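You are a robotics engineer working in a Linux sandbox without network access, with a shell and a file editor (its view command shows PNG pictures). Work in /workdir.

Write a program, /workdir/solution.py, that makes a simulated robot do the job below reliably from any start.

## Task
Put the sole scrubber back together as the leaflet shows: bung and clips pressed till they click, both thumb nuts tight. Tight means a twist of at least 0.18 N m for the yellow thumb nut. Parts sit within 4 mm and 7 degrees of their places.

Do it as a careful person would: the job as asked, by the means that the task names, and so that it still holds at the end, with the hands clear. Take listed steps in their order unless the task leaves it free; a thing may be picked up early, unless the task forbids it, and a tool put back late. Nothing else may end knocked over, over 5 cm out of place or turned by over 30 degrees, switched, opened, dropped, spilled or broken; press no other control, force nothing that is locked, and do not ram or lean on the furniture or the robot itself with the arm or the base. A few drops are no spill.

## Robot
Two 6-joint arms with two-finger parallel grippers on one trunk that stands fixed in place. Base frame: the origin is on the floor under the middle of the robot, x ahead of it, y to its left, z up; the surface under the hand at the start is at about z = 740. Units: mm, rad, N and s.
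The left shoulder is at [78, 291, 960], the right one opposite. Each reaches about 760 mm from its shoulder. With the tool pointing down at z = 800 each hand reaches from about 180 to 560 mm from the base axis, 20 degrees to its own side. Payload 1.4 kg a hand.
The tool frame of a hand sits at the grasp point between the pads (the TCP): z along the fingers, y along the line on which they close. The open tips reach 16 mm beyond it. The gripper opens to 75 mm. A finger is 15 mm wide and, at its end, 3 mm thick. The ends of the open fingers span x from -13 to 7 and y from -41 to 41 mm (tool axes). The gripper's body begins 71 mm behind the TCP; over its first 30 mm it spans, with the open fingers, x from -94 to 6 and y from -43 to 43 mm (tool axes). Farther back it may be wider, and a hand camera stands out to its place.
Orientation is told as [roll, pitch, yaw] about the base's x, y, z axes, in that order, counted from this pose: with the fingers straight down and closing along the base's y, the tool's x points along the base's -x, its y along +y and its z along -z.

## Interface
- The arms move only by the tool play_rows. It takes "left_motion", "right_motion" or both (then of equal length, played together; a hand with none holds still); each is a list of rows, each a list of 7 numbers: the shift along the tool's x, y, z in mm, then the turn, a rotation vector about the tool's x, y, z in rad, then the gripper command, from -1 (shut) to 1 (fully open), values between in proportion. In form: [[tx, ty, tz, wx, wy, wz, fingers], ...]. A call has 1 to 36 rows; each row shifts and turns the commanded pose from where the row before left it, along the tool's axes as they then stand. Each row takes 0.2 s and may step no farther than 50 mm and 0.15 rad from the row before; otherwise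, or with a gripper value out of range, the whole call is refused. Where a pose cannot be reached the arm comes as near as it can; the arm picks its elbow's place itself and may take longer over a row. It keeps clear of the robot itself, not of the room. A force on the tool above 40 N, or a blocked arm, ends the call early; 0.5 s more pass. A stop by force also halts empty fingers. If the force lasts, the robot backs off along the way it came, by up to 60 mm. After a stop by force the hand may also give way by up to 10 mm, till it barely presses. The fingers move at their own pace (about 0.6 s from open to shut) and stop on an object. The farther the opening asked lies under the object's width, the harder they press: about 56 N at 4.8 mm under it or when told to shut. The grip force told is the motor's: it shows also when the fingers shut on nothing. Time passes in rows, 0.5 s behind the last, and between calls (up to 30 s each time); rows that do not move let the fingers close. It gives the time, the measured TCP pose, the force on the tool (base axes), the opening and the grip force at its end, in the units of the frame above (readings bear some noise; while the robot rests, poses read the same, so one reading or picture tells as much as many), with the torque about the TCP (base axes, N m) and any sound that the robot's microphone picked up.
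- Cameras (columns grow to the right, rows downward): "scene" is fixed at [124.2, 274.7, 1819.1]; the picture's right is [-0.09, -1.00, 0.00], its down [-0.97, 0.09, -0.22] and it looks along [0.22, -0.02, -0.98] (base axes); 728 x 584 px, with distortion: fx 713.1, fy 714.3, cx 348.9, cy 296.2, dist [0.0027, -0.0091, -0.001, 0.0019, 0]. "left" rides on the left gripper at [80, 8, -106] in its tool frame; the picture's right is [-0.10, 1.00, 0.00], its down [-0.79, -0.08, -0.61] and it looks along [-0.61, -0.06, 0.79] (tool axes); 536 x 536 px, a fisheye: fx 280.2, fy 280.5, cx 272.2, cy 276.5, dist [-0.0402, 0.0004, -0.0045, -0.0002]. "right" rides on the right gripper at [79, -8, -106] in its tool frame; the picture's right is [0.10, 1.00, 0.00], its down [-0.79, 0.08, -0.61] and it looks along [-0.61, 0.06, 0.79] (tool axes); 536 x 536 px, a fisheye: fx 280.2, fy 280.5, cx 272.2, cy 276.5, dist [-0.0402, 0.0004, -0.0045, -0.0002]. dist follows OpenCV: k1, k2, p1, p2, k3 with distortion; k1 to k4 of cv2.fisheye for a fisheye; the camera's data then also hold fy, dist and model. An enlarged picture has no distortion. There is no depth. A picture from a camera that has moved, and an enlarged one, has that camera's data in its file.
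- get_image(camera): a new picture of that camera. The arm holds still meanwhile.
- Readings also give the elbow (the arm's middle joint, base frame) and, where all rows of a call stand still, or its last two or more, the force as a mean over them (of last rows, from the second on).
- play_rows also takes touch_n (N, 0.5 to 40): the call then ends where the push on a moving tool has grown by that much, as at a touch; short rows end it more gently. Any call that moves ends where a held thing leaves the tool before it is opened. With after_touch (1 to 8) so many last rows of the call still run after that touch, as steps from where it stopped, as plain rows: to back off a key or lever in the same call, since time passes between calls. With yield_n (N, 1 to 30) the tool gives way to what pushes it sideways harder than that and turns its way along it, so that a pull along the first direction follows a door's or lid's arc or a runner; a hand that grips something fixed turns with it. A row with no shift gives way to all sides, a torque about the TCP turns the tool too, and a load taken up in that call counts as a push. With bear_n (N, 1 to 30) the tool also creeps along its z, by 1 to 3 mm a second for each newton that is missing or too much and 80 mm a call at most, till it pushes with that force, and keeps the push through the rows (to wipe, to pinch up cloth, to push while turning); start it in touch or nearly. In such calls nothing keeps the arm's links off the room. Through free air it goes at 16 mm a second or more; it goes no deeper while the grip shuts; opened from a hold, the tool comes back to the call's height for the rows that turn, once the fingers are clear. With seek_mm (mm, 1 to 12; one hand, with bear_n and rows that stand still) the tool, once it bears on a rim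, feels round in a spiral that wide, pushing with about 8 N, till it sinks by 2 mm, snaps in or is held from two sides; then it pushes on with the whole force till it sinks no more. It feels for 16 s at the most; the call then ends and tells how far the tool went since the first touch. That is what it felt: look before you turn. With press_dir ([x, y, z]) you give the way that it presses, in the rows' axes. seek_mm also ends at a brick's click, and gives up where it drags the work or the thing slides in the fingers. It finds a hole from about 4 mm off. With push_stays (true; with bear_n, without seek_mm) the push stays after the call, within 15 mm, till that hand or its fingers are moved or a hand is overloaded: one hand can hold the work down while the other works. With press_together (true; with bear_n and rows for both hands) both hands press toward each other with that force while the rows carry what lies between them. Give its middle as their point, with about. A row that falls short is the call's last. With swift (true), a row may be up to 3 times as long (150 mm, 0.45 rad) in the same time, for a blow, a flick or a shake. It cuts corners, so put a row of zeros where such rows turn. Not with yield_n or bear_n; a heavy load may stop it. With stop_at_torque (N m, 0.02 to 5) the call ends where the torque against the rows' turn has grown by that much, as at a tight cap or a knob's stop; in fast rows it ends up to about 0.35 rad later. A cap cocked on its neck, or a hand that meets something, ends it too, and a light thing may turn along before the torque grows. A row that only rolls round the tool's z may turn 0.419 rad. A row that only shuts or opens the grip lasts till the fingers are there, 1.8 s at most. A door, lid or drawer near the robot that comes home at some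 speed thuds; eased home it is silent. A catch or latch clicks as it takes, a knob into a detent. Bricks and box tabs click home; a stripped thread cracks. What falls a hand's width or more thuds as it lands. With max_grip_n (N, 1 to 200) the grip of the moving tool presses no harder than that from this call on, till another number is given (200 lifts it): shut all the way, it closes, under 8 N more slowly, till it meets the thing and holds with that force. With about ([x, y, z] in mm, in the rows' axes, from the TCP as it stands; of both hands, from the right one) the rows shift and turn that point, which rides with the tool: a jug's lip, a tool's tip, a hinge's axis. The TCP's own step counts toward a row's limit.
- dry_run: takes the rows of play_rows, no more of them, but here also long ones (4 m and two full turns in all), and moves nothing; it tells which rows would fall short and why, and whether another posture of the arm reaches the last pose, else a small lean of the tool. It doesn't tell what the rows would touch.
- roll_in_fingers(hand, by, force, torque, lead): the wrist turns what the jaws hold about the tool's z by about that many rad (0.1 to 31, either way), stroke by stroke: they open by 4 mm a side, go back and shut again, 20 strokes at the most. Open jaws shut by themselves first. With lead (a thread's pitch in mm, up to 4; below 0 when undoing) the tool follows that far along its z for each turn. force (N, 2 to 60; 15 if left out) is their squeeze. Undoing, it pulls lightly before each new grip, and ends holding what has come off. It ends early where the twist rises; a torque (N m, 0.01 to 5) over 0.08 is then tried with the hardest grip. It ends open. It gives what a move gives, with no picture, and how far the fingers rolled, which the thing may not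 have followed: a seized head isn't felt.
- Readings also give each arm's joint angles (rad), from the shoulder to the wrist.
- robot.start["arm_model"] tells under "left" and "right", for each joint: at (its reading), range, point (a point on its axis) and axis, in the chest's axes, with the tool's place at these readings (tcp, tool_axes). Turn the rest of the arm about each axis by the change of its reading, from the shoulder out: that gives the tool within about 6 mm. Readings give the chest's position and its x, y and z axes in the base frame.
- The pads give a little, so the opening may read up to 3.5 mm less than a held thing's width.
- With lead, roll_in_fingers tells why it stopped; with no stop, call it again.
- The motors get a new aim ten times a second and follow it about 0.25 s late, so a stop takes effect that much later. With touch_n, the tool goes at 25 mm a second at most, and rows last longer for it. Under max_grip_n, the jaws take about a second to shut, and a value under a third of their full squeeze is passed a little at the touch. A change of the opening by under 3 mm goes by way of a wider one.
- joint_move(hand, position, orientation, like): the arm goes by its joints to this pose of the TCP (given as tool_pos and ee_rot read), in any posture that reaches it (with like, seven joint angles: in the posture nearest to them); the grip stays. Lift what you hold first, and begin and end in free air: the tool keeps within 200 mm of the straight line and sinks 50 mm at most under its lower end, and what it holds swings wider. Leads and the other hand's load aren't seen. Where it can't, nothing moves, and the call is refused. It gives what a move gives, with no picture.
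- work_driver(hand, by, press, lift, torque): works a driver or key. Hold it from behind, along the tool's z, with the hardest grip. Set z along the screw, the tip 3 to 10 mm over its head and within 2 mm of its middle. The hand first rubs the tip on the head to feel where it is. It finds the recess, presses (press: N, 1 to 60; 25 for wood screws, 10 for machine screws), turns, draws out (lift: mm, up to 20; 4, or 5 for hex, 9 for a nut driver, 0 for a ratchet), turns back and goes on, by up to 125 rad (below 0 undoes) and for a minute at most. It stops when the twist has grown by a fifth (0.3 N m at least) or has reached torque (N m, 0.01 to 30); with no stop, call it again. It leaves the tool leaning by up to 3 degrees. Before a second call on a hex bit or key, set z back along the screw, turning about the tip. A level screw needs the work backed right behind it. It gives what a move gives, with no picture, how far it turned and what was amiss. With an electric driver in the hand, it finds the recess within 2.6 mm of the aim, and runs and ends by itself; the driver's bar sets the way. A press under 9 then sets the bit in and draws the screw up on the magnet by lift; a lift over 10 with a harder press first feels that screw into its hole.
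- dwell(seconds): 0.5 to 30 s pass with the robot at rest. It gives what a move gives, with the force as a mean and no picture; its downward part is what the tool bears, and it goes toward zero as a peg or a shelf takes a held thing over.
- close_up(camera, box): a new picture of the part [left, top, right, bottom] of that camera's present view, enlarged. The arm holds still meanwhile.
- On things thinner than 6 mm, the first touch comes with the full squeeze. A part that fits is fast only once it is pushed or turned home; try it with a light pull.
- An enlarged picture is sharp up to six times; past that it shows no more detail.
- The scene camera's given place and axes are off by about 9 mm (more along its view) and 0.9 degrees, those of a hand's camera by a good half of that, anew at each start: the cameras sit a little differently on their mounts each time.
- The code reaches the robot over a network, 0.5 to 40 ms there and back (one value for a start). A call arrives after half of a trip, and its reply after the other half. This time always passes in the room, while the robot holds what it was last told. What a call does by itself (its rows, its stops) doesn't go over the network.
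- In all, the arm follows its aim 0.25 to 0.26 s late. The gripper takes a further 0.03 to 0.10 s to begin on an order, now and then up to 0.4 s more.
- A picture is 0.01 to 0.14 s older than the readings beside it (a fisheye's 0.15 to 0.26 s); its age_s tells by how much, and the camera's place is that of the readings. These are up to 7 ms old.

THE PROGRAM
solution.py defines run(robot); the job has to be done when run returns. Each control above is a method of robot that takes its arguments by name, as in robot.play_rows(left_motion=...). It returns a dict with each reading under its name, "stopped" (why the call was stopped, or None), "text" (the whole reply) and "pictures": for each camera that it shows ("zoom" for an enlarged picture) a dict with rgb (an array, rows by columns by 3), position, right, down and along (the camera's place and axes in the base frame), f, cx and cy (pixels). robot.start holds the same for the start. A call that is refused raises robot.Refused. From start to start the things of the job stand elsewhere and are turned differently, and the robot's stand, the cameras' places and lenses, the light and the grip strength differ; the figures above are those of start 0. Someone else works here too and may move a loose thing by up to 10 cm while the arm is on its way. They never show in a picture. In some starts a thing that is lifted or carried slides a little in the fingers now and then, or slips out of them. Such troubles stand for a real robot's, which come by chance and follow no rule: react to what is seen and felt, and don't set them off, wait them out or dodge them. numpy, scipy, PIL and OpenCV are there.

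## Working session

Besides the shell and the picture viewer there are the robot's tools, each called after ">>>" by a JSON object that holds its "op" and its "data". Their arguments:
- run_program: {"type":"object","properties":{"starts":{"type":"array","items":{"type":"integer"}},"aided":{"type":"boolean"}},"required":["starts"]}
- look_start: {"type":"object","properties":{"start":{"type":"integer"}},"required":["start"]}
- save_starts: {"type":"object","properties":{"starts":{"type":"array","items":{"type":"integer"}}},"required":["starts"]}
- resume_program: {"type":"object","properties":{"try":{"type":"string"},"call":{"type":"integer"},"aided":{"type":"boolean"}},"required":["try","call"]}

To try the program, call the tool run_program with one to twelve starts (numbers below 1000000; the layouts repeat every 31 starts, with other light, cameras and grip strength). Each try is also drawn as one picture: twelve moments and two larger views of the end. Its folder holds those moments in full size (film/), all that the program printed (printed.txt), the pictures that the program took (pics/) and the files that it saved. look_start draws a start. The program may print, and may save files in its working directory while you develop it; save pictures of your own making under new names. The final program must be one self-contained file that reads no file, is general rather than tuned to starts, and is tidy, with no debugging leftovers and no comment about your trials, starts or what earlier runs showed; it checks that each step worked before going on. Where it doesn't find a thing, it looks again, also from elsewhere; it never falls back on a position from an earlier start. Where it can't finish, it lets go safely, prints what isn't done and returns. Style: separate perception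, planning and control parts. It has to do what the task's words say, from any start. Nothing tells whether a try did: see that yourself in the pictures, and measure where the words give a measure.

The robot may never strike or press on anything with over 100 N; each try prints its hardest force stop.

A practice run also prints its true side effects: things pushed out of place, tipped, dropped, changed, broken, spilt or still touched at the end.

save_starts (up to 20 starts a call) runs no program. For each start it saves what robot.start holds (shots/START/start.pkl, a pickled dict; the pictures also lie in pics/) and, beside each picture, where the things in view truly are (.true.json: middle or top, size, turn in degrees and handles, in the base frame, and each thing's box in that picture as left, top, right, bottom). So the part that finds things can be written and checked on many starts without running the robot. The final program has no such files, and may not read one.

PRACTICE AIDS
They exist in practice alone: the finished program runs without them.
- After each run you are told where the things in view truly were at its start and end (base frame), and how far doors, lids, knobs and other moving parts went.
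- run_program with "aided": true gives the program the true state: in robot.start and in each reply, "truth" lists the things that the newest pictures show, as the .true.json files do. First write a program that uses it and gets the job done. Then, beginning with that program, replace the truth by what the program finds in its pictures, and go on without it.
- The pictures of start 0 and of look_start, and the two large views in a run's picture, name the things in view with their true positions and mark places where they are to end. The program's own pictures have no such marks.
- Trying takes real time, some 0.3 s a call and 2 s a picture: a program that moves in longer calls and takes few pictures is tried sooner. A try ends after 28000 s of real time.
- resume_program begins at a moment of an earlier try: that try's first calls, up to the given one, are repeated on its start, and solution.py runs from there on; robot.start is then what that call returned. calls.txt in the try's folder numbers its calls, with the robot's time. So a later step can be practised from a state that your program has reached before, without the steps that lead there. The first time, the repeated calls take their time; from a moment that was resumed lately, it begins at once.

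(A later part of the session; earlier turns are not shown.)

```bash
cd /workdir; cat src/h_find.py src/p_plan.py
```

```text
# =============================================================================
# Perception: finding things
# =============================================================================


@dataclass(eq=False)
class Thing:
    """Something that was seen, and how well it matched its kind."""
    kind: Kind
    pose: Pose
    score: float

    @property
    def middle(self):
        return self.pose(self.kind.middle)


class Plan:
    """A level patch of ground as a grid of points, onto which the images of several shots are laid."""

    def __init__(self, shots, x, y, level, step):
        self.shots, self.step = shots, step
        columns, rows = np.arange(*x, step), np.arange(*y, step)
        self.points = grid(columns, rows, [level]).reshape(len(columns), len(rows), 3)

    def blend(self, image_of):
        """The mean of the shots' images, the near and steep ones counting most, and where any shows the ground."""
        total, weight = np.zeros(self.points.shape[:2], np.float32), np.zeros(self.points.shape[:2], np.float32)
        for shot in self.shots:
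            values, seen = shot.look_up(image_of(shot), self.points)
            worth = seen * view_worth(shot, self.points)
            total, weight = total + worth * values, weight + worth
        return total / (weight + 1e-6), weight > 0.01

    def peaks(self, shape, size, count):
        """Places where a shape's stain stands out in a patch of about that size, the clearest first."""
        values, seen = self.blend(shape.stain)
        inner, outer, cover = (cv2.GaussianBlur(np.float32(image), (0, 0), share * size / self.step)
                               for image, share in ((values, 0.3), (values, 0.8), (seen, 0.8)))
        standout = (inner - outer / np.maximum(cover, 0.3)) * seen
        tops = np.nonzero((standout == ndimage.maximum_filter(standout, round(size / self.step))) & (standout > 0.06))
        return self.points[tops][np.argsort(-standout[tops])[:count]]


def view_worth(shot, points):
    """How well a shot would show things at some points: the nearer and the steeper, the better."""
    offset = shot.eye - points
    distance = np.linalg.norm(offset, axis=-1)
    return np.minimum(shot.view.focal[0] / distance, 1.5) ** 2 * (offset[..., 2] / distance) ** 2


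def find_scrubber(shot):
    """A first guess of the scrubber's pose, with its studs away from the origin, and its likeness."""
    best = Pose(), -1.0
    for x, y, _ in Plan([shot], (100, 1000), (-900, 900), -15, 20).peaks(SCRUBBER, 220, 2):
        poses = [upright(x, y, 0, math.atan2(y, x) - math.pi / 2 + yaw) for yaw in both_ways(1.4, 0.14)]
        pose, _ = search([shot], SCRUBBER, poses, level_shifts(72, 12), 400)
        found = search([shot], SCRUBBER, [pose.turned(UP * yaw) for yaw in both_ways(0.1, 0.05)], level_shifts(12, 4), 900)
        best = max(best, found, key=lambda pair: pair[1])
    return best


def fit_scrubber(shot, doubt, lean=0.06):
    """Fits the scrubber, which may lie `doubt` rad off its place as the camera sees it."""
    start, radii = Pose(), (10, 6, 4, 3)
    if doubt > 0.015:
        start, radii = search_round_eye(shot, SCRUBBER, start, min(2.5 * doubt, 0.16))[0], (16, 10, 6, 4, 3)
    return fit_shape(shot, SCRUBBER, start, spread_of((lean, lean, 0.06), 15.0), radii)


def find_leaflet(shots):
    """The leaflet's pose behind the scrubber, and its likeness."""
    poses = [upright(0, 0, TABLE, yaw) @ SHEET for yaw in both_ways(0.1, 0.1)]
    shifts = grid(both_ways(500, 14), np.arange(60, 260, 14), [0])
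    ranked = sorted(((search([shot], LEAFLET, poses, shifts, 250), shot) for shot in shots), key=lambda pair: -pair[0][1])
    (pose, _), best = ranked[0][0], [shot for _, shot in ranked[:3]]
    pose, score = search(best, LEAFLET, [pose.turned(UP * yaw) for yaw in both_ways(0.1, 0.02)], level_shifts(21, 3), 600)
    return pose @ SHEET.inv(), score


def find_board(plan):
    """The draining board as a solid: the wooden patch nearest to the scrubber, or None."""
    wooden = plan.blend(lambda shot: shot.image(WOOD, 1))[0] > 0.45
    labels, count = ndimage.label(ndimage.binary_opening(wooden, iterations=2))
    patches = [plan.points[labels == label] for label in range(1, count + 1)]
    patches = [patch for patch in patches if len(patch) * plan.step ** 2 > 5000]
    if not patches:
        return None
    patch = min(patches, key=lambda patch: np.linalg.norm(patch.mean(axis=0)))
    middle, size, angle = cv2.minAreaRect(np.float32(patch[:, :2]))
    outline = cv2.boxPoints((middle, (size[0] + plan.step, size[1] + plan.step), angle))
    return Solid([(x, y, z) for x, y in outline for z in (TABLE, BOARD_TOP)])


def match_rest(shot, kind, rest, place, level, reach):
    """The likeliest pose for a thing that rests one way within reach of a place, and its likeness."""
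    if isinstance(kind.shape, Dots):
        plane = upright(*place[:2], level)
        pose, _ = kind.shape.search(shot, plane, 0.6 * kind.shape.size + reach, np.arange(0, math.pi, 0.07), 1.5)
        pose, score = kind.shape.search(shot, pose, 0.6 * kind.shape.size, both_ways(0.05, 0.02), 1.0)
        return pose, min(score / 0.8, 1)
    on_end = abs(rest[2, 2]) > 0.5
    yaws = ROUND if not on_end else ROUND[:1] if kind.alike is ROUND else ROUND[:12]
    step = max(kind.shape.size / 16, reach / 5)
    poses = [kind.resting(yaw @ rest, *place[:2], level) for yaw in yaws]
    pose, _ = search([shot], kind.shape, poses, level_shifts(reach, step), 200)
    poses = [pose.turned(UP * yaw, pose(kind.middle)) for yaw in (both_ways(0.17, 0.085) if len(yaws) > 1 else [0])]
    return search([shot], kind.shape, poses, level_shifts(step, step / 3), 600)


def identify(shots, kind, place, level, reach):
    """The likeliest way for a thing of a kind to rest within reach of a place, going by some shots, the best first."""
    best = None
    for rest in kind.rests:
        found = [match_rest(shot, kind, rest, place, level, reach) for shot in shots]
        score = np.average([score for _, score in found], weights=[view_worth(shot, place) for shot in shots])
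        if best is None or score > best.score + (0.04 if best.pose.lean < 0.1 else 0):
            best = Thing(kind, found[0][0], score)
        if best.score > 0.84 or best.score < 0.3:
            break
    return best


def best_shots(shots, place, size, count):
    """The shots that show most of a thing of some size at a place, and show it best."""
    around = place + grid(*[(-size / 2, size / 2)] * 2, (0, size / 2))
    worth = [shot.look_up(shot.view.rgb, around)[1].mean() ** 3 * view_worth(shot, place) for shot in shots]
    return [shots[index] for index in np.argsort(worth)[::-1][:count] if worth[index] > 0.1 * max(worth)]


def fit_part(shot, kind, guess, tight, loose):
    """Fits a part near a guess, with the looser of two spreads only where that plainly does better."""
    reach = np.clip(3 * shot.scale(guess.p), 5, 26)
    radii = np.geomspace(reach, 3.5, 5)
    near = fit_shape(shot, kind.shape, guess, tight, radii)
    far = fit_shape(shot, kind.shape, guess, loose, radii, near.pose)
    return far if far.share > near.share + 0.1 else near


def fit_resting(shot, thing):
    """Fits a thing that rests on its level, or leans a little."""
    axes = thing.pose.R.T
    return fit_part(shot, thing.kind, thing.pose, spread_of((0.004, 0.004, 0.15), (5, 5, 1.5), axes),
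                    spread_of(0.15, 6, axes))


def fit_held(shot, kind, tool, grip):
    """Fits a part between the fingers, where it may have slid; `grip` is its pose in the tool's frame."""
    guess, axes = tool @ grip, grip.R.T
    tight, loose = spread_of(0.005, (1.5, 1, 1.5), axes), spread_of((0.04, 0.15, 0.04), (4, 1, 4), axes)
    fit = fit_part(shot, kind, guess, tight, loose)
    if fit.share < 0.6:
        swung = [guess.turned(tool.R[:, 1] * angle, tool(PAD)) for angle in both_ways(0.6, 0.1)]
        slid = search([shot], kind.shape, swung, grid(both_ways(12, 1.5), [0], both_ways(16, 2)) @ tool.R.T)[0]
        fit = max(fit, fit_part(shot, kind, slid, loose, loose), key=lambda fit: fit.share)
    return fit


class World:
    """What is known of the table: the leaflet, the board, the loose things and the parts that sit in their seats."""

    def __init__(self):
        self.backdrop = [([LEAFLET_BODY, WALL], upright(-150, 100, TABLE)), ([LEAFLET_BODY], upright(-350, 100, TABLE))]
        self.extent = (-520, 520), (-290, 290)
        self.board, self.loose, self.seated = None, [], []

    def set_leaflet(self, pose):
        """Until it is found, the leaflet is taken to be wherever it might stand."""
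        self.backdrop = [([LEAFLET_BODY], pose), ([WALL], upright(0, pose.p[1], TABLE))]
        self.extent = self.extent[0], (pose.p[1] - 365, pose.p[1] + 150)

    def free_seats(self, kind):
        return [seat for seat in kind.seats if not any(taken is seat for _, taken in self.seated)]

    def candidates(self, kind):
        """The loose things of a kind, the surest first."""
        return sorted((thing for thing in self.loose if thing.kind is kind), key=lambda thing: -thing.score)

    def level_at(self, place):
        return BOARD_TOP if self.board and self.board.depth(vec(*place[:2], TABLE + 4)) < 0 else TABLE

    def assembled(self):
        return [(kind.body, seat) for kind, seat in self.seated]

    def screens(self):
        return [(SCRUBBER_BODY, Pose()), *self.backdrop, *self.assembled()]

    def bodies(self, without=None):
        things = [thing for kind in STEPS for thing in self.candidates(kind)[:len(self.free_seats(kind))]]
        return [(thing.kind.body, thing.pose) for thing in things if thing is not without]

    def obstacles(self, without=None):
        return [([TABLE_TOP] + [self.board] * bool(self.board), Pose()), *self.screens(), *self.bodies(without)]

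    def plan(self, shots, level):
        return Plan(shots, *self.extent, level, 4.0)

    def take_in(self, shots, kind):
        """Notes the things of a kind that some shots show, in place of those that were known there."""
        size = np.median(kind.shape.high - kind.shape.low)
        level = TABLE + (60 if kind is BOTTLE else kind.resting(np.eye(3), 0, 0, 0)(kind.middle)[2] + 3)
        seen = []
        for place in self.plan(shots, level).peaks(kind.shape, size, len(kind.seats) + 2):
            clearest = best_shots(shots, place, size, 2)
            if clearest:
                seen.append(identify(clearest, kind, place, self.level_at(place), 0.3 * kind.shape.size + 5))
        self.loose = [thing for thing in self.loose
                      if thing.kind is not kind or not any(in_plain_sight(shot, thing) for shot in shots)]
        for thing in seen:
            self.note(thing)

    def note(self, new):
        """Keeps a thing, unless something that matches better stands in its place."""
        twins = [old for old in self.candidates(new.kind)
                 if np.linalg.norm((old.middle - new.middle)[:2]) < 0.5 * new.kind.shape.size + 5]
        if new.score > 0.62 and all(new.score > old.score - 0.03 for old in twins):
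            self.loose = [thing for thing in self.loose if thing not in twins] + [new]


def in_plain_sight(shot, thing):
    corners = thing.pose(thing.kind.corners[thing.kind.corners[:, 2] > thing.kind.middle[2]])
    seen = shot.view.inside(shot.view.project(corners), 25) & ~shot.hides(corners, 6.0)
    return seen.all() and view_worth(shot, thing.middle) > 0.4


# =============================================================================
# Planning
# =============================================================================

TILTS = np.radians(np.arange(-45, 76, 7.5))
TIP_CORNERS = np.array([(7, 0, 16), (-6, 0, 16), (-20, 0, 0)], float)
GAPS = ((10.0, 0.0), (6.0, 0.3), (3.5, 0.9))
RELEASE_GAP = 3.5
LEAST_SLACK = 5.0
CLEAR_SIGHT = unit(vec(-0.3, 0, 1))


@functools.lru_cache(maxsize=None)
def gripper_skin(opening):
    """Points all over the gripper, and the room in mm that each should keep."""
    fingers = [solid.skin(5 if solid.middle[2] > -13 else 9) for solid in finger_solids(opening)]
    rest = [solid.skin(15) for solid in palm_solids(opening) + CAMERA_SOLIDS + [ROLL_MOTOR]]
    points = np.vstack(fingers + rest)
    return points, np.clip(2.5 + 0.1 * (16 - points[:, 2]), 2.5, 12), len(rest[-1])


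def hold_pose(hold, tilt):
    """The tool's pose in a part's frame when it holds the part with a tilt."""
    tool = tool_pose(np.zeros(3), hold.yaw, tilt)
    tool = tool.shifted(-tool(PAD))
    return tool.shifted(UP * (hold.tips - tool(TIP_CORNERS)[:, 2].min()))


@dataclass
class Pick:
    """How to take a thing: the tool's pose on it, the way out from there, and how wide the fingers open."""
    hand: str
    hold: Hold
    tilt: float
    tool: Pose
    way_out: np.ndarray
    opening: float
    cost: float

    def path(self):
        return [self.tool, self.tool.shifted(UP * 12), self.tool.shifted(UP * 12 + self.way_out)]


class Planner:
    """Chooses grips and paths that the arms reach and that keep clear of all that is known."""

    def __init__(self, calibration, world, without=None):
        self.calibration, self.world = calibration, world
        placed = world.obstacles(without) + [(TRUNK, calibration.stand())]
        self.solids = [solid.placed(pose) for solids, pose in placed for solid in solids]

    def distance(self, points, enough):
        """Each point's distance from the obstacles, as far as it is below `enough`."""
        flat = points.reshape(-1, 3).astype(np.float32)
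        distance = np.full(len(flat), enough, np.float32)
        columns = np.ascontiguousarray(flat.T)
        for solid in self.solids:
            low, high = solid.corners.min(axis=0) - enough, solid.corners.max(axis=0) + enough
            near = np.nonzero((columns[2] < high[2]) & (columns[0] > low[0]) & (columns[0] < high[0])
                              & (columns[1] > low[1]) & (columns[1] < high[1]))[0]
            distance[near] = np.minimum(distance[near], solid.depth(flat[near]))
        return distance.reshape(points.shape[:-1])

    def clearance(self, tools, joints, opening, load=None, least=0.0):
        """The share of the wanted room that the gripper and its load keep at each tool pose, 1 being all of it."""
        skin, wanted, motor = gripper_skin(round(opening))
        points = np.repeat(skin[None], len(tools), axis=0)
        unroll = Rotation.from_rotvec(joints[:, 5:] * UP * self.calibration.arms["left"].roll_sense).as_matrix()
        points[:, -motor:] = (points[:, -motor:] - ROLL_AXIS) @ unroll + ROLL_AXIS
        if load is not None:
            points = np.concatenate([points, np.repeat(load[None], len(tools), axis=0)], axis=1)
            wanted = np.concatenate([wanted, np.full(len(load), 2.0)])
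        points = points @ np.array([tool.R.T for tool in tools]) + np.array([tool.p for tool in tools])[:, None]
        wanted = np.maximum(wanted, least)
        return np.minimum((self.distance(points, wanted.max()) / wanted).min(axis=1), 1)

    def costs(self, hand, chains, opening):
        """What it costs to pass through each chain of tool poses, for want of reach and room (inf: impossible)."""
        joints, slack = self.calibration.solve(hand, [tool for chain in chains for tool in chain])
        joints, slack = joints.reshape(len(chains), -1, 6), slack.reshape(len(chains), -1).min(axis=1)
        room = np.where(slack > LEAST_SLACK, 1.0, 0.0)
        for stage in range(joints.shape[1]):
            alive = np.nonzero(room > 0.2)[0]
            if len(alive):
                tools = [chains[index][stage] for index in alive]
                room[alive] = np.minimum(room[alive], self.clearance(tools, joints[alive, stage], opening))
        posture = 0.05 * np.abs(joints[:, 0, 5]) + 0.1 * np.abs(joints[:, 0, 4] - math.pi / 2)
        return np.where(room > 0.2, 3 * (1 - room) + np.clip(1 - slack / 30, 0, 1) + posture, np.inf)

    def best_pick(self, hand, thing, hold, tilt, near=None):
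        """The cheapest way to take a thing with one hold and tilt, or None."""
        kind, floor = thing.kind, thing.pose(thing.kind.corners)[:, 2].min()
        tools = [thing.pose @ Pose(R) @ hold_pose(hold, tilt) for R in kind.alike]
        tools = [tool for tool in tools if tool.R[2, 2] < -0.5 and abs(tool.R[2, 1]) < (0.6 if kind is ROLLER else 0.3)]
        lifts = [max(floor + 3 - tool(TIP_CORNERS)[:, 2].min(), 0) for tool in tools]
        tools = [tool.shifted(UP * lift) for tool, lift in zip(tools, lifts) if lift < 6]
        if not tools:
            return None
        top, best = thing.pose(kind.corners)[:, 2].max(), None
        for gap, gap_cost in GAPS:
            opening = min(hold.width + 2 * gap, WIDE_OPEN)
            picks = []
            for tool in tools:
                rise = max(top - tool(TIP_CORNERS)[:, 2].min() + 10, 32)
                cost = gap_cost + hold.cost + 0.5 * abs(tool.R[2, 1]) + (3 * near.gap(tool)[1] if near else 0)
                picks += [Pick(hand, hold, tilt, tool, UP * rise, opening, cost),
                          Pick(hand, hold, tilt, tool, tool.R[:, 2] * rise / tool.R[2, 2], opening, cost + 0.3)]
            chains = [[pick.tool, pick.tool.toward(pick.path()[2], 0.5), pick.path()[2]] for pick in picks]
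            for pick, cost in zip(picks, self.costs(hand, chains, opening)):
                pick.cost += cost
            for pick in sorted(picks, key=lambda pick: pick.cost):
                if pick.cost >= (best.cost if best else np.inf):
                    break
                if self.lifts_freely(thing, pick):
                    best = pick
            if best and best.cost < 0.5:
                break
        return best

    def lifts_freely(self, thing, pick):
        """Whether the palm spares the thing, and the thing comes out without brushing anything."""
        skin = thing.pose(thing.kind.skin)
        in_tool = pick.tool.inv()(skin)
        if min(solid.depth(in_tool).min() for solid in palm_solids(round(pick.opening))) < 6:
            return False
        distance = self.distance(np.stack([skin + UP * 12 + pick.way_out * share for share in (0, 0.5, 1)]), 4.0)
        return distance[1:].min() >= min(distance[0].min() - 0.5, 3.0)

    def best_place(self, hand, kind, grip, width, seat, near=None):
        """The cheapest turn of a seat for a part held with `grip` (the tool in its frame), and the cost."""
        turned = [seat @ Pose(R) for R in kind.alike]
        turned = [pose for pose in turned if (pose @ grip).R[2, 2] < -0.2]
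        if not turned:
            return seat, np.inf
        heights = np.linspace(0, hover_height(kind, seat), 4)
        costs = self.costs(hand, [[(pose @ grip).shifted(UP * z) for z in heights] for pose in turned], width + 2 * RELEASE_GAP)
        costs += [0.6 * abs((pose @ grip).R[2, 1]) + (0.5 * near.gap(pose @ grip)[1] if near else 0) for pose in turned]
        return turned[costs.argmin()], costs.min()

    def choose(self, thing, seats, hands=HANDS):
        """The cheapest way to bring a thing to one of some seats, as a Pick and the turned seat, or None."""
        kind, best, best_cost = thing.kind, None, np.inf
        for tilt in sorted(TILTS, key=lambda tilt: abs(tilt - 0.25)):
            tilt_cost = 0.8 * abs(tilt - 0.25)
            for hand, hold in itertools.product(hands, kind.holds):
                pick = self.best_pick(hand, thing, hold, tilt) if tilt_cost + hold.cost < best_cost else None
                for seat in seats if pick and tilt_cost + pick.cost < best_cost else ():
                    turned, cost = self.best_place(hand, kind, thing.pose.inv() @ pick.tool, hold.width, seat)
                    if tilt_cost + pick.cost + cost < best_cost:
                        best, best_cost = (pick, seat, turned), tilt_cost + pick.cost + cost
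        self.last_cost = best_cost  #DEV
        return best

    def first_free(self, hand, tools, room):
        """The first of some tool poses that the arm reaches and that keeps so much room, or None."""
        joints, slack = self.calibration.solve(hand, tools)
        for tool, angles in itertools.compress(zip(tools, joints), slack > 2 * LEAST_SLACK):
            if self.clearance([tool], angles[None], WIDE_OPEN, least=room)[0] >= 1:
                return tool
        return None

    def lookout(self, hand, target, earlier=()):
        """A tool pose whose camera looks down on a target, unlike some earlier ones, or None."""
        toward = target - self.calibration.stand()(self.calibration.arms[hand].foot)
        bearing, options = math.atan2(toward[1], toward[0]), []
        for swing, tilt, distance in grid(both_ways(1.2, 0.4), np.arange(-0.45, 0.7, 0.18), range(290, 520, 45)):
            tool = tool_pose(np.zeros(3), bearing + swing, tilt)
            tool = tool.shifted(target - tool(self.calibration.mounts[hand].p + distance * CLEAR_SIGHT))
            cost = distance / 250 + abs(tilt + 0.1) + 0.2 * abs(swing)
            cost += sum(max(1.5 - np.linalg.norm(other.p - tool.p) / 100, 0) for other in earlier)
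            if tool.p[2] > STUD_TOP + 45:
                options.append((cost, tool))
        return self.first_free(hand, [tool for _, tool in sorted(options, key=lambda option: option[0])], 45)

    def parking(self, hand):
        """A tool pose that leaves the table to the other arm."""
        foot = self.calibration.arms[hand].foot
        bearings = np.sign(foot[1]) * vec(1.1, 0.9, 1.3, 1.5, 0.7, 1.7, 0.5)
        tools = [self.calibration.stand() @ tool_pose((*(foot + turn_z(bearing)[:, 0] * 235)[:2], 1015), bearing)
                 for bearing in bearings]
        return self.first_free(hand, tools, 70) or self.first_free(hand, tools, 35) or tools[0]

    def route(self, hand, start, goal, opening, load=None):
        """Joint angles to pass through from one set to another, and the share of the wanted room that they keep."""
        ends = [start, goal]
        tools = [self.calibration.tool(hand, joints) for joints in ends]
        enough = self.clearance(tools, np.array(ends), opening, load, 14).min() - 0.05
        ways = [[], *([a] for end in tools for a in self.raised(hand, end))]
        ways += [[a, b] for a in self.raised(hand, tools[0]) for b in self.raised(hand, tools[1])]
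        ways = sorted(([start, *way, goal] for way in ways), key=lambda way: sum(map(joint_gap, way, way[1:])))
        rooms, best, best_room = {}, None, -np.inf
        for way in ways:
            room = 1.0
            for a, b in zip(way, way[1:]):
                key = a.tobytes(), b.tobytes()
                if key not in rooms and room > best_room:
                    joints = np.linspace(a, b, math.ceil(joint_gap(a, b) / 18) + 2)
                    rooms[key] = self.clearance([self.calibration.tool(hand, q) for q in joints], joints, opening, load, 14).min()
                room = min(room, rooms.get(key, -np.inf))
            if room > best_room:
                best, best_room = way, room
            if room >= enough:
                break
        return best, best_room

    def raised(self, hand, tool):
        """Joint angles that hold the tool higher, and nearer to the arm's foot where that is needed."""
        inward = unit((self.calibration.stand()(self.calibration.arms[hand].foot) - tool.p) * (1, 1, 0))
        found = []
        for height in (z for z in (30, 75, 120, 165, 215) if z > tool.p[2] - 20):
            pulls = [tool.shifted(UP * (height - tool.p[2]) + inward * pull) for pull in (0, 25, 50, 90, 140, 200, -50, -100)]
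            joints, slack = self.calibration.solve(hand, pulls)
            found += list(joints[slack > LEAST_SLACK][[0, 2] if (slack > LEAST_SLACK).sum() > 2 else slice(1)])
        return found


def joint_gap(a, b):
    """About how many mm the gripper goes between two sets of joint angles."""
    return np.linalg.norm((b - a) * (450, 450, 400, 250, 200, 130))


def hover_height(kind, seat):
    """How far above its seat a part waits before it goes in."""
    return max(kind.entry, -seat.p[2] + 5) + 16
```

```bash
cd /workdir; cat src/r_control.py src/s_survey.py src/t_handle.py
```

```text
# =============================================================================
# Control: arms and cameras
# =============================================================================

STIFFNESS = vec(80, 80, 80, 11, 11, 11)
FRICTION = np.radians([0.45, 0.85, 0.6, 0.5, 0.52, 0.45])
BACKLASH = np.radians([0.14, 0.04, 0, 0, 0.07, 0.05])
STICKING = np.radians([0.06, 0.15, 0.15, 0.05, 0.05, 0.1])
ROWS_PER_CALL = 36
NO_LOAD = np.zeros(6)


class Stopped(Exception):
    """The robot ended a move early."""


class Arm:
    """One soft arm. Its commands lead the joints by what friction and any wanted push take."""

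    def __init__(self, robot, hand, calibration):
        self.robot, self.hand, self.calibration = robot, hand, calibration
        self.kinematics = calibration.arms[hand]
        self.command = read_pose(robot.start, hand)
        self.joints = self.kinematics.joints_of(self.command)
        self.aim, self.sense, self.bend = self.joints.copy(), np.zeros(6), np.zeros(6)
        self.leads = np.stack([-FRICTION, FRICTION])
        self.opening = self.asked = robot.start[hand + "_opening"]
        self.heard = ""

    @property
    def tool(self):
        return self.calibration.tool(self.hand, self.joints)

    def joints_for(self, tools):
        return self.calibration.solve(self.hand, tools)[0]

    def slopes(self, joints, point):
        """How a point of the tool (mm) and the tool's turn (rad) change with each joint."""
        tool = self.calibration.tool(self.hand, joints)
        others = [self.calibration.tool(self.hand, joints + step) for step in np.eye(6) * 1e-4]
        return np.array([[*(other(point) - tool(point)), *rotvec_of(other.R @ tool.R.T)] for other in others]).T / 1e-4

    def bend_for(self, point, force, torque=(0, 0, 0)):
        """How far the command must lead the joints for a point of the tool to exert a force and a torque."""
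        return self.slopes(self.joints, point).T @ np.concatenate([np.divide(force, 1000), torque]) / STIFFNESS

    def lead(self):
        return self.leads.mean(axis=0) + self.sense * (self.leads[1] - self.leads[0]) / 2

    def row_to(self, joints):
        """The rows that bring the command to some joint angles."""
        start, goal = self.command, self.kinematics.tool_at(np.clip(joints, *(self.kinematics.limits + (0.004, -0.004)).T))
        distance, angle = start.gap(goal)
        count = max(math.ceil(distance / 49), math.ceil(angle / 0.147), 1)
        rows = []
        for share in np.arange(1, count + 1) / count:
            pose = start.toward(goal, share)
            step, self.command = self.command.inv() @ pose, pose
            rows.append([*map(float, step.p), *map(float, rotvec_of(step.R)), self.fingers()])
        return rows

    def fingers(self):
        return float(np.clip(2 * self.asked / WIDE_OPEN - 1, -1, 1))

    def still(self, count):
        return [[0.0] * 6 + [self.fingers()]] * count

    def rows_along(self, path, bend=NO_LOAD):
        """The rows that take the joints through a path, while the bend changes evenly to a new one."""
        rows = []
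        for joints, share in zip(path, np.arange(1, len(path) + 1) / len(path)):
            self.sense = np.clip(self.sense + (joints - self.aim) / 0.0004, -1, 1)
            self.aim = joints
            rows += self.row_to(joints + self.lead() + self.bend + share * (bend - self.bend))
        self.bend = bend
        return rows

    def play(self, rows, **options):
        for first in range(0, len(rows), ROWS_PER_CALL):
            reply = self.robot.play_rows(**{self.hand + "_motion": rows[first:first + ROWS_PER_CALL]}, **options)
            self.take_in(reply)
            if reply["stopped"]:
                self.command, self.aim = read_pose(reply, self.hand), self.joints
                self.sense, self.bend = np.zeros(6), NO_LOAD
                raise Stopped(reply["stopped"])

    def take_in(self, reply):
        read = self.kinematics.joints_of(read_pose(reply, self.hand))
        before, self.joints = self.joints, np.clip(self.joints, read - BACKLASH, read + BACKLASH)
        self.calibration.moved(self.hand, np.abs(self.joints - before))
        self.opening = reply[self.hand + "_opening"]
        self.heard += reply.get("heard") or ""
        self.reply = reply  #DEV

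    def swing(self, way, pace=40.0):
        """Goes through free air by way of some joint angles, at up to `pace` mm a row."""
        way = np.array([self.aim, *way])
        marks = np.cumsum([0, *map(joint_gap, way, way[1:])])
        ramp = np.arange(1, 200)
        count = next(n for n in ramp if np.minimum(np.minimum(ramp[:n], ramp[:n][::-1]) / 3, 1).sum() * pace >= marks[-1])
        steps = np.minimum(np.minimum(ramp[:count], ramp[:count][::-1]) / 3, 1)
        along = np.cumsum(steps) / steps.sum() * marks[-1]
        self.go_freely(np.stack([np.interp(along, marks, column) for column in way.T], 1))

    def glide(self, tools, pace=10.0):
        """Goes through free air along straight lines between tool poses."""
        self.go_freely(self.line(tools, pace))

    def line(self, tools, pace):
        """Joint angles along straight lines from the present aim through some tool poses."""
        poses = [self.calibration.tool(self.hand, self.aim)]
        for tool in tools:
            start = poses[-1]
            distance, angle = start.gap(tool)
            count = max(math.ceil((distance + 150 * angle) / pace), 1)
            poses += [start.toward(tool, share) for share in np.arange(1, count + 1) / count]
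        return self.joints_for(poses[1:])

    def go_freely(self, path):
        """Follows a path without touching anything, and learns how far the command had to lead."""
        driven = np.abs(path[-1] - self.aim) > 1e-4
        self.play(self.rows_along(path) + self.still(1))
        short = np.clip(self.aim - self.joints, -0.03, 0.03) * driven
        self.leads += 0.6 * short * np.stack([self.sense < -0.5, self.sense > 0.5])
        self.leads += 0.15 * short * np.stack([self.sense > 0.5, self.sense < -0.5])

    def settle(self, tool, point, within, tries=5, radius=50):
        """Brings a point of the tool, with all in a radius, to a pose; leaves sticky joints alone where it can."""
        weights = vec(1, 1, 0.4, 50, 50, radius)
        for _ in range(tries):
            now = self.tool
            miss = np.concatenate([tool(point) - now(point), rotvec_of(tool.R @ now.R.T)]) * weights
            if np.linalg.norm(miss) < within:
                return
            slopes = self.slopes(self.joints, point) * weights[:, None]
            free = np.abs(np.linalg.lstsq(slopes, miss, rcond=1e-3)[0]) > STICKING
            free[3:5] = True
            step = np.zeros(6)
            step[free] = np.linalg.lstsq(slopes[:, free], miss, rcond=1e-3)[0]
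            self.aim = self.joints
            self.sense[~free] = 0
            self.go_freely([self.joints + step])

    def push(self, tool, point, force, pace=3.0, rest=1):
        """Aims for a tool pose while building up a force at a point of the tool."""
        path = self.line([tool], pace)
        bend = self.bend_for(point, force)
        count = math.ceil(joint_gap(bend, self.bend) / 12)
        path = np.vstack([path, np.repeat(path[-1:], max(count - len(path), 0), axis=0)])
        self.play(self.rows_along(path, bend) + self.still(rest))

    def seek(self, force, reach):
        """Feels round for the way down and pushes down with a force; ends on a stop, so that the command is known."""
        down = [float(value) for value in -UP @ self.command.R]
        with contextlib.suppress(Stopped):
            self.play(self.still(4), bear_n=force, seek_mm=reach, press_dir=down)
            note("SEEK ended without stop")  #DEV
            for way in (-1.5, 3.0):
                self.play([[way * value for value in down] + [0.0] * 3 + [self.fingers()]] * 8, touch_n=0.5)

    def relax(self):
        """Takes all strain out of the arm where it stands."""
        strain = self.aim + self.bend - self.joints
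        self.aim, self.sense, self.bend = self.joints, np.zeros(6), strain
        self.play(self.rows_along([self.joints] * math.ceil(joint_gap(strain, 0) / 15 + 0.01)) + self.still(1))

    def grip(self, opening, force=200):
        self.asked = opening
        self.play(self.still(2), max_grip_n=force)


class Eyes:
    """Takes the cameras' pictures."""

    def __init__(self, robot, calibration):
        self.robot, self.calibration = robot, calibration

    def capture(self, arm, picture=None):
        picture = picture or self.robot.get_image(camera=arm.hand)["pictures"][arm.hand]
        return Capture(arm.hand, arm.joints, arm.opening, picture, white_of(picture["rgb"]))

    def close_up(self, capture, points, margin):
        """An enlarged part of a capture that shows some points."""
        view = self.calibration.shot(capture).view
        pixels = view.project(points)
        half = np.clip(np.ptp(pixels, axis=0).max() / 2 + margin, view.size[0] / 12, view.size[0] / 2)
        middle = np.clip((pixels.min(axis=0) + pixels.max(axis=0)) / 2, half, np.subtract(view.size, half))
        box = [float(value) for value in (*(middle - half), *(middle + half))]
        picture = self.robot.close_up(camera=capture.hand, box=box)["pictures"]["zoom"]
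        zoom = View(picture)
        probes = grid(*(np.arange(8, size - 8, 8) for size in zoom.size))
        wide = view.pixels_of(zoom.rays_of(probes))
        ratio = [sample(zoom.rgb[..., k], probes).mean() / sample(view.rgb[..., k], wide).mean() for k in range(3)]
        return Capture(capture.hand, capture.joints, capture.opening, picture, capture.white * np.float32(ratio))

    def overview(self, picture=None):
        picture = picture or self.robot.get_image(camera="scene")["pictures"]["scene"]
        view = View(picture)
        view.pose = self.calibration.stand() @ view.pose
        return Shot(view, white_of(view.rgb), [(TRUNK, self.calibration.stand())])


# =============================================================================
# Control: moving about and looking round
# =============================================================================

SIGHTS = ((0, 0, -20), (-270, -40, TABLE), (270, -30, TABLE), (110, 150, TABLE), (0, -160, TABLE))


class Unfinished(Exception):
    """The job can't be carried on."""


class Station:
    """The robot at its table: its arms and eyes, and what it has learnt through them."""

    def __init__(self, robot):
        self.robot = robot
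        self.calibration = Calibration(robot.start)
        self.world = World()
        self.eyes = Eyes(robot, self.calibration)
        self.arms = {hand: Arm(robot, hand, self.calibration) for hand in HANDS}
        self.parked = set()

    def planner(self, without=None):
        return Planner(self.calibration, self.world, without)

    def travel(self, arm, tool, load=None):
        """Takes a hand to a pose by a clear way, once the other one is out of it."""
        for other in self.arms.values():
            if other is not arm:
                self.park(other)
        self.parked.discard(arm.hand)
        self.swing_to(arm, tool, load)

    def swing_to(self, arm, tool, load=None):
        way, room = self.planner().route(arm.hand, arm.aim, arm.joints_for([tool])[0], arm.asked, load)
        note("route", arm.hand, len(way), round(room, 2))  #DEV
        arm.swing(way[1:])

    def park(self, arm):
        if arm.hand not in self.parked:
            self.swing_to(arm, self.planner().parking(arm.hand))
            self.parked.add(arm.hand)

    def look(self, arm, screens=()):
        """A new capture, after the calibration has learnt from it."""
        capture = self.eyes.capture(arm)
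        self.sight_scrubber(capture, screens)
        return capture

    def sight_scrubber(self, capture, screens=()):
        shot = self.calibration.shot(capture).behind([*self.world.assembled(), *screens])
        fit = fit_scrubber(shot, self.calibration.doubt(capture))
        used = fit.share > 0.6 and fit.amount > (15 if fit.share > 0.8 else 40) and self.calibration.observe(capture, fit)
        show_scrubber(self, capture, shot, fit, used)  #DEV
        return used

    def overview(self):
        """The scene camera's shot, set right by the scrubber where it shows that."""
        shot = self.eyes.overview()
        fit = fit_scrubber(shot.behind(self.world.assembled()), 0.025, 0.01)
        note("overview", round(fit.share, 2), round(fit.amount), fit.pose.twist)  #DEV
        if fit.share > 0.5:
            shot.view.pose = fit.pose.inv() @ shot.view.pose
        return shot

    def locate_scrubber(self):
        """Finds the scrubber roughly, turning the arms aside for another look if need be. Gives the hands' captures."""
        captures = [self.eyes.capture(arm, self.robot.start["pictures"][hand]) for hand, arm in self.arms.items()]
        shots = [self.eyes.overview(self.robot.start["pictures"]["scene"]), *map(self.calibration.shot, captures)]
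        for bearing in (0.3, -0.3, 0.8, None):
            pose, score = max(map(find_scrubber, shots), key=lambda found: found[1])
            note("scrubber", pose.p, round(math.degrees(pose.yaw)), round(score, 2))  #DEV
            if score > 0.68:
                self.calibration.set_scrubber(pose)
                return captures
            if bearing is None:
                raise Unfinished("the scrubber was not found")
            for arm in self.arms.values():
                foot, yaw = arm.kinematics.foot, bearing * np.sign(arm.kinematics.foot[1])
                tool = tool_pose((*(foot + turn_z(yaw)[:, 0] * 290)[:2], 1050), yaw, 0.3)
                arm.swing([arm.kinematics.joints_of(tool)])
                captures.append(self.eyes.capture(arm))
            shots = [self.eyes.overview(), *map(self.calibration.shot, captures[-2:])]

    def survey(self):
        """Looks over the table with both hands, sets the calibration right and notes all things."""
        captures = self.locate_scrubber()
        planner = self.planner()
        for hand, arm in self.arms.items():
            for tool in filter(None, (planner.lookout(hand, vec(*sight)) for sight in SIGHTS)):
                self.travel(arm, tool)
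                captures.append(self.eyes.capture(arm))
            self.park(arm)
            captures.append(self.eyes.capture(arm))
            fingers = fit_fingers(self.calibration, [capture for capture in captures if capture.hand == hand])
            note("fingers", hand, round(fingers.share, 2), fingers.pose.twist)  #DEV
            if fingers.share > 0.6:
                self.calibration.set_camera(hand, fingers)
        unused = [capture for capture in sorted(captures, key=self.off_centre) if not self.sight_scrubber(capture)]
        if len(unused) == len(captures):
            raise Unfinished("the scrubber was not seen clearly")
        shots = [self.overview(), *map(self.calibration.shot, captures)]
        leaflet, score = find_leaflet([shot.behind([(SCRUBBER_BODY, Pose())]) for shot in shots])
        note("leaflet", leaflet.p, round(math.degrees(leaflet.yaw)), round(score, 2))  #DEV
        if score > 0.45:
            self.world.set_leaflet(leaflet)
        shots = [shot.behind(self.world.screens()) for shot in shots]
        self.world.board = find_board(self.world.plan(shots, BOARD_TOP))
        for kind in STEPS:
            self.world.take_in(shots, kind)
        show_world(self, shots)  #DEV

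    def off_centre(self, capture):
        """The angle between the scrubber and the clearest part of a capture's view."""
        camera, tool = (get(capture.hand, capture.joints) for get in (self.calibration.camera, self.calibration.tool))
        return math.acos(-unit(camera.p) @ tool.R @ CLEAR_SIGHT)


# =============================================================================
# Control: taking and setting parts
# =============================================================================


@dataclass
class Held:
    """A part between the fingers, with its pose in the tool's frame."""
    kind: Kind
    hold: Hold
    grip: Pose

    def tool_for(self, pose, height=0.0):
        return pose.shifted(UP * height) @ self.grip.inv()


class Handler(Station):
    """Takes parts from the table and sets them into their seats."""

    def study(self, arm, thing):
        """Looks closely at a loose thing; gives it as it lies now, or None if it is gone."""
        world, kind = self.world, thing.kind
        screens = world.screens() + world.bodies(thing)
        capture = self.look(arm)
        shot = self.calibration.shot(capture).behind(screens)
        seen = identify([shot], kind, thing.middle, world.level_at(thing.middle), 14)
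        note("study", kind.name, round(seen.score, 2), seen.middle - thing.middle)  #DEV
        world.loose.remove(thing)
        if seen.score > 0.6:
            zoom = self.calibration.shot(self.eyes.close_up(capture, seen.pose(kind.corners), 14)).behind(screens)
            fit = fit_resting(zoom, seen)
            show_part("rest", zoom, kind, fit, seen.pose)  #DEV
            if fit.share > 0.27:
                world.loose.append(Thing(kind, fit.pose, max(seen.score, 0.9)))
                return world.loose[-1]
        world.take_in([self.calibration.shot(capture).behind(world.screens())], kind)
        return None

    def take(self, thing, pick):
        """Picks a thing up; gives it as Held, or None if it wasn't where it was expected or wasn't caught."""
        arm, kind = self.arms[pick.hand], thing.kind
        arm.asked = pick.opening
        self.travel(arm, pick.path()[-1])
        seen = self.study(arm, thing)
        if seen is None or seen.pose.gap(thing.pose)[0] > 20:
            return None
        planned, pick = pick, self.planner(seen).best_pick(pick.hand, seen, pick.hold, pick.tilt, pick.tool)
        if pick is None or pick.tool.gap(planned.tool)[1] > 0.5:
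            return None
        on, above, top = pick.path()
        arm.asked = pick.opening
        arm.glide([top, above])
        arm.settle(above, PAD, 1.2, tries=2)
        arm.glide([on], 5)
        arm.settle(on, PAD, 1.2, tries=2)
        grip = arm.tool.inv() @ seen.pose
        note("at part", on.inv()(arm.tool.p), np.degrees(on.gap(arm.tool)[1]).round(2))  #DEV
        arm.grip(0)
        note("gripped", arm.opening, "of", pick.hold.width, on.inv()(arm.tool.p), arm.reply[arm.hand + "_grasp_force"])  #DEV
        caught = -5 < arm.opening - pick.hold.width < 3
        if not caught:
            arm.grip(pick.opening)
        arm.relax()
        arm.glide([above, top])
        if not caught:
            return None
        self.world.loose.remove(seen)
        return Held(kind, pick.hold, grip.shifted((0, -grip(kind.middle)[1], 0)))

    def inspect(self, arm, held):
        """Looks at the scrubber and at the held part, and tells whether that part is still there."""
        capture = self.look(arm, [(held.kind.body, arm.tool @ held.grip)])
        zoom = self.calibration.shot(self.eyes.close_up(capture, (arm.tool @ held.grip)(held.kind.corners), 22))
        fit = fit_held(zoom.behind(self.world.screens()), held.kind, arm.tool, held.grip)
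        show_part("held", zoom.behind(self.world.screens()), held.kind, fit, arm.tool @ held.grip, [(SCRUBBER_BODY + [drum(7.4, (-53, -52), centre=(0, WELL_Y))], Pose())])  #DEV
        if fit.share > 0.25:
            held.grip = arm.tool.inv() @ fit.pose
        return fit.share > 0.25

    def bring(self, arm, held, seat):
        """Carries a part over its seat; gives the seat as it is best turned for the grip."""
        kind = held.kind
        turned, _ = self.planner().best_place(arm.hand, kind, held.grip.inv(), held.hold.width, seat)
        self.travel(arm, held.tool_for(turned, hover_height(kind, seat)), held.grip(kind.skin))
        return turned

    def height_over(self, arm, held, seat):
        return arm.tool(held.grip.p)[2] - seat.p[2]

    def enter_upright(self, arm, held, seat):
        """Lines a held part up just over its opening and lets it a little way in."""
        entry, point = held.kind.entry, held.grip.p
        arm.glide([held.tool_for(seat, entry + 7)], 8)
        arm.settle(held.tool_for(seat, entry + 3), point, 0.6, 3, max(held.kind.shape.size / 2, 50))
        state(self, arm, held, seat, "settled")  #DEV
        arm.push(held.tool_for(seat, entry - 5), point, -2 * UP, 2)

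    def enter_by_corner(self, arm, held, seat):
        """Dips a corner of a close-fitting plate into its opening, slides it against both walls and levels it there."""
        mouth, half = seat.shifted(UP * held.kind.entry), held.kind.corners.max(axis=0) * (1, 1, 0)
        ways = []
        for side in grid((-1, 1), (-1, 1), [0]):
            leaning = mouth.turned(np.cross(UP, side * 4 / (half + UP)), mouth.p + side * half)
            poses = [leaning.shifted(side * along + UP * z) for along, z in ((-2.5, 9), (-2.5, 4), (-2.5, -4), (6, -4))]
            ways.append([held.tool_for(pose) for pose in (*poses, mouth.shifted(side * 6 - UP * 12))])
        costs = self.planner().costs(arm.hand, ways, held.hold.width)
        over, near, *inward = ways[costs.argmin()]
        arm.glide([over], 8)
        arm.settle(near, held.grip.p, 0.7, 3, 100)
        state(self, arm, held, seat, "settled")  #DEV
        arm.play(arm.rows_along(arm.line(inward, 3)) + arm.still(1))

    def set_in(self, arm, held, seat):
        """Lowers a held part into its seat, and tells whether it went home."""
        kind, point = held.kind, held.grip.p
        arm.heard = ""
        (self.enter_by_corner if kind is SIEVE else self.enter_upright)(arm, held, seat)
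        state(self, arm, held, seat, "entered")  #DEV
        if self.height_over(arm, held, seat) < kind.entry - 3:
            arm.push(held.tool_for(seat), point, -3 * UP, 5)
            state(self, arm, held, seat, "lowered")  #DEV
        if self.height_over(arm, held, seat) > 2 or kind.clicks and not arm.heard:
            arm.seek(kind.push, 6)
            state(self, arm, held, seat, "sought")  #DEV
        arm.relax()
        state(self, arm, held, seat, "relaxed")  #DEV
        return bool(arm.heard) if kind.clicks else self.height_over(arm, held, seat) < 3

    def let_go(self, arm, held, rise):
        arm.relax()
        arm.grip(min(held.hold.width + 2 * RELEASE_GAP, WIDE_OPEN))
        arm.glide([arm.tool.shifted(UP * rise)])
```

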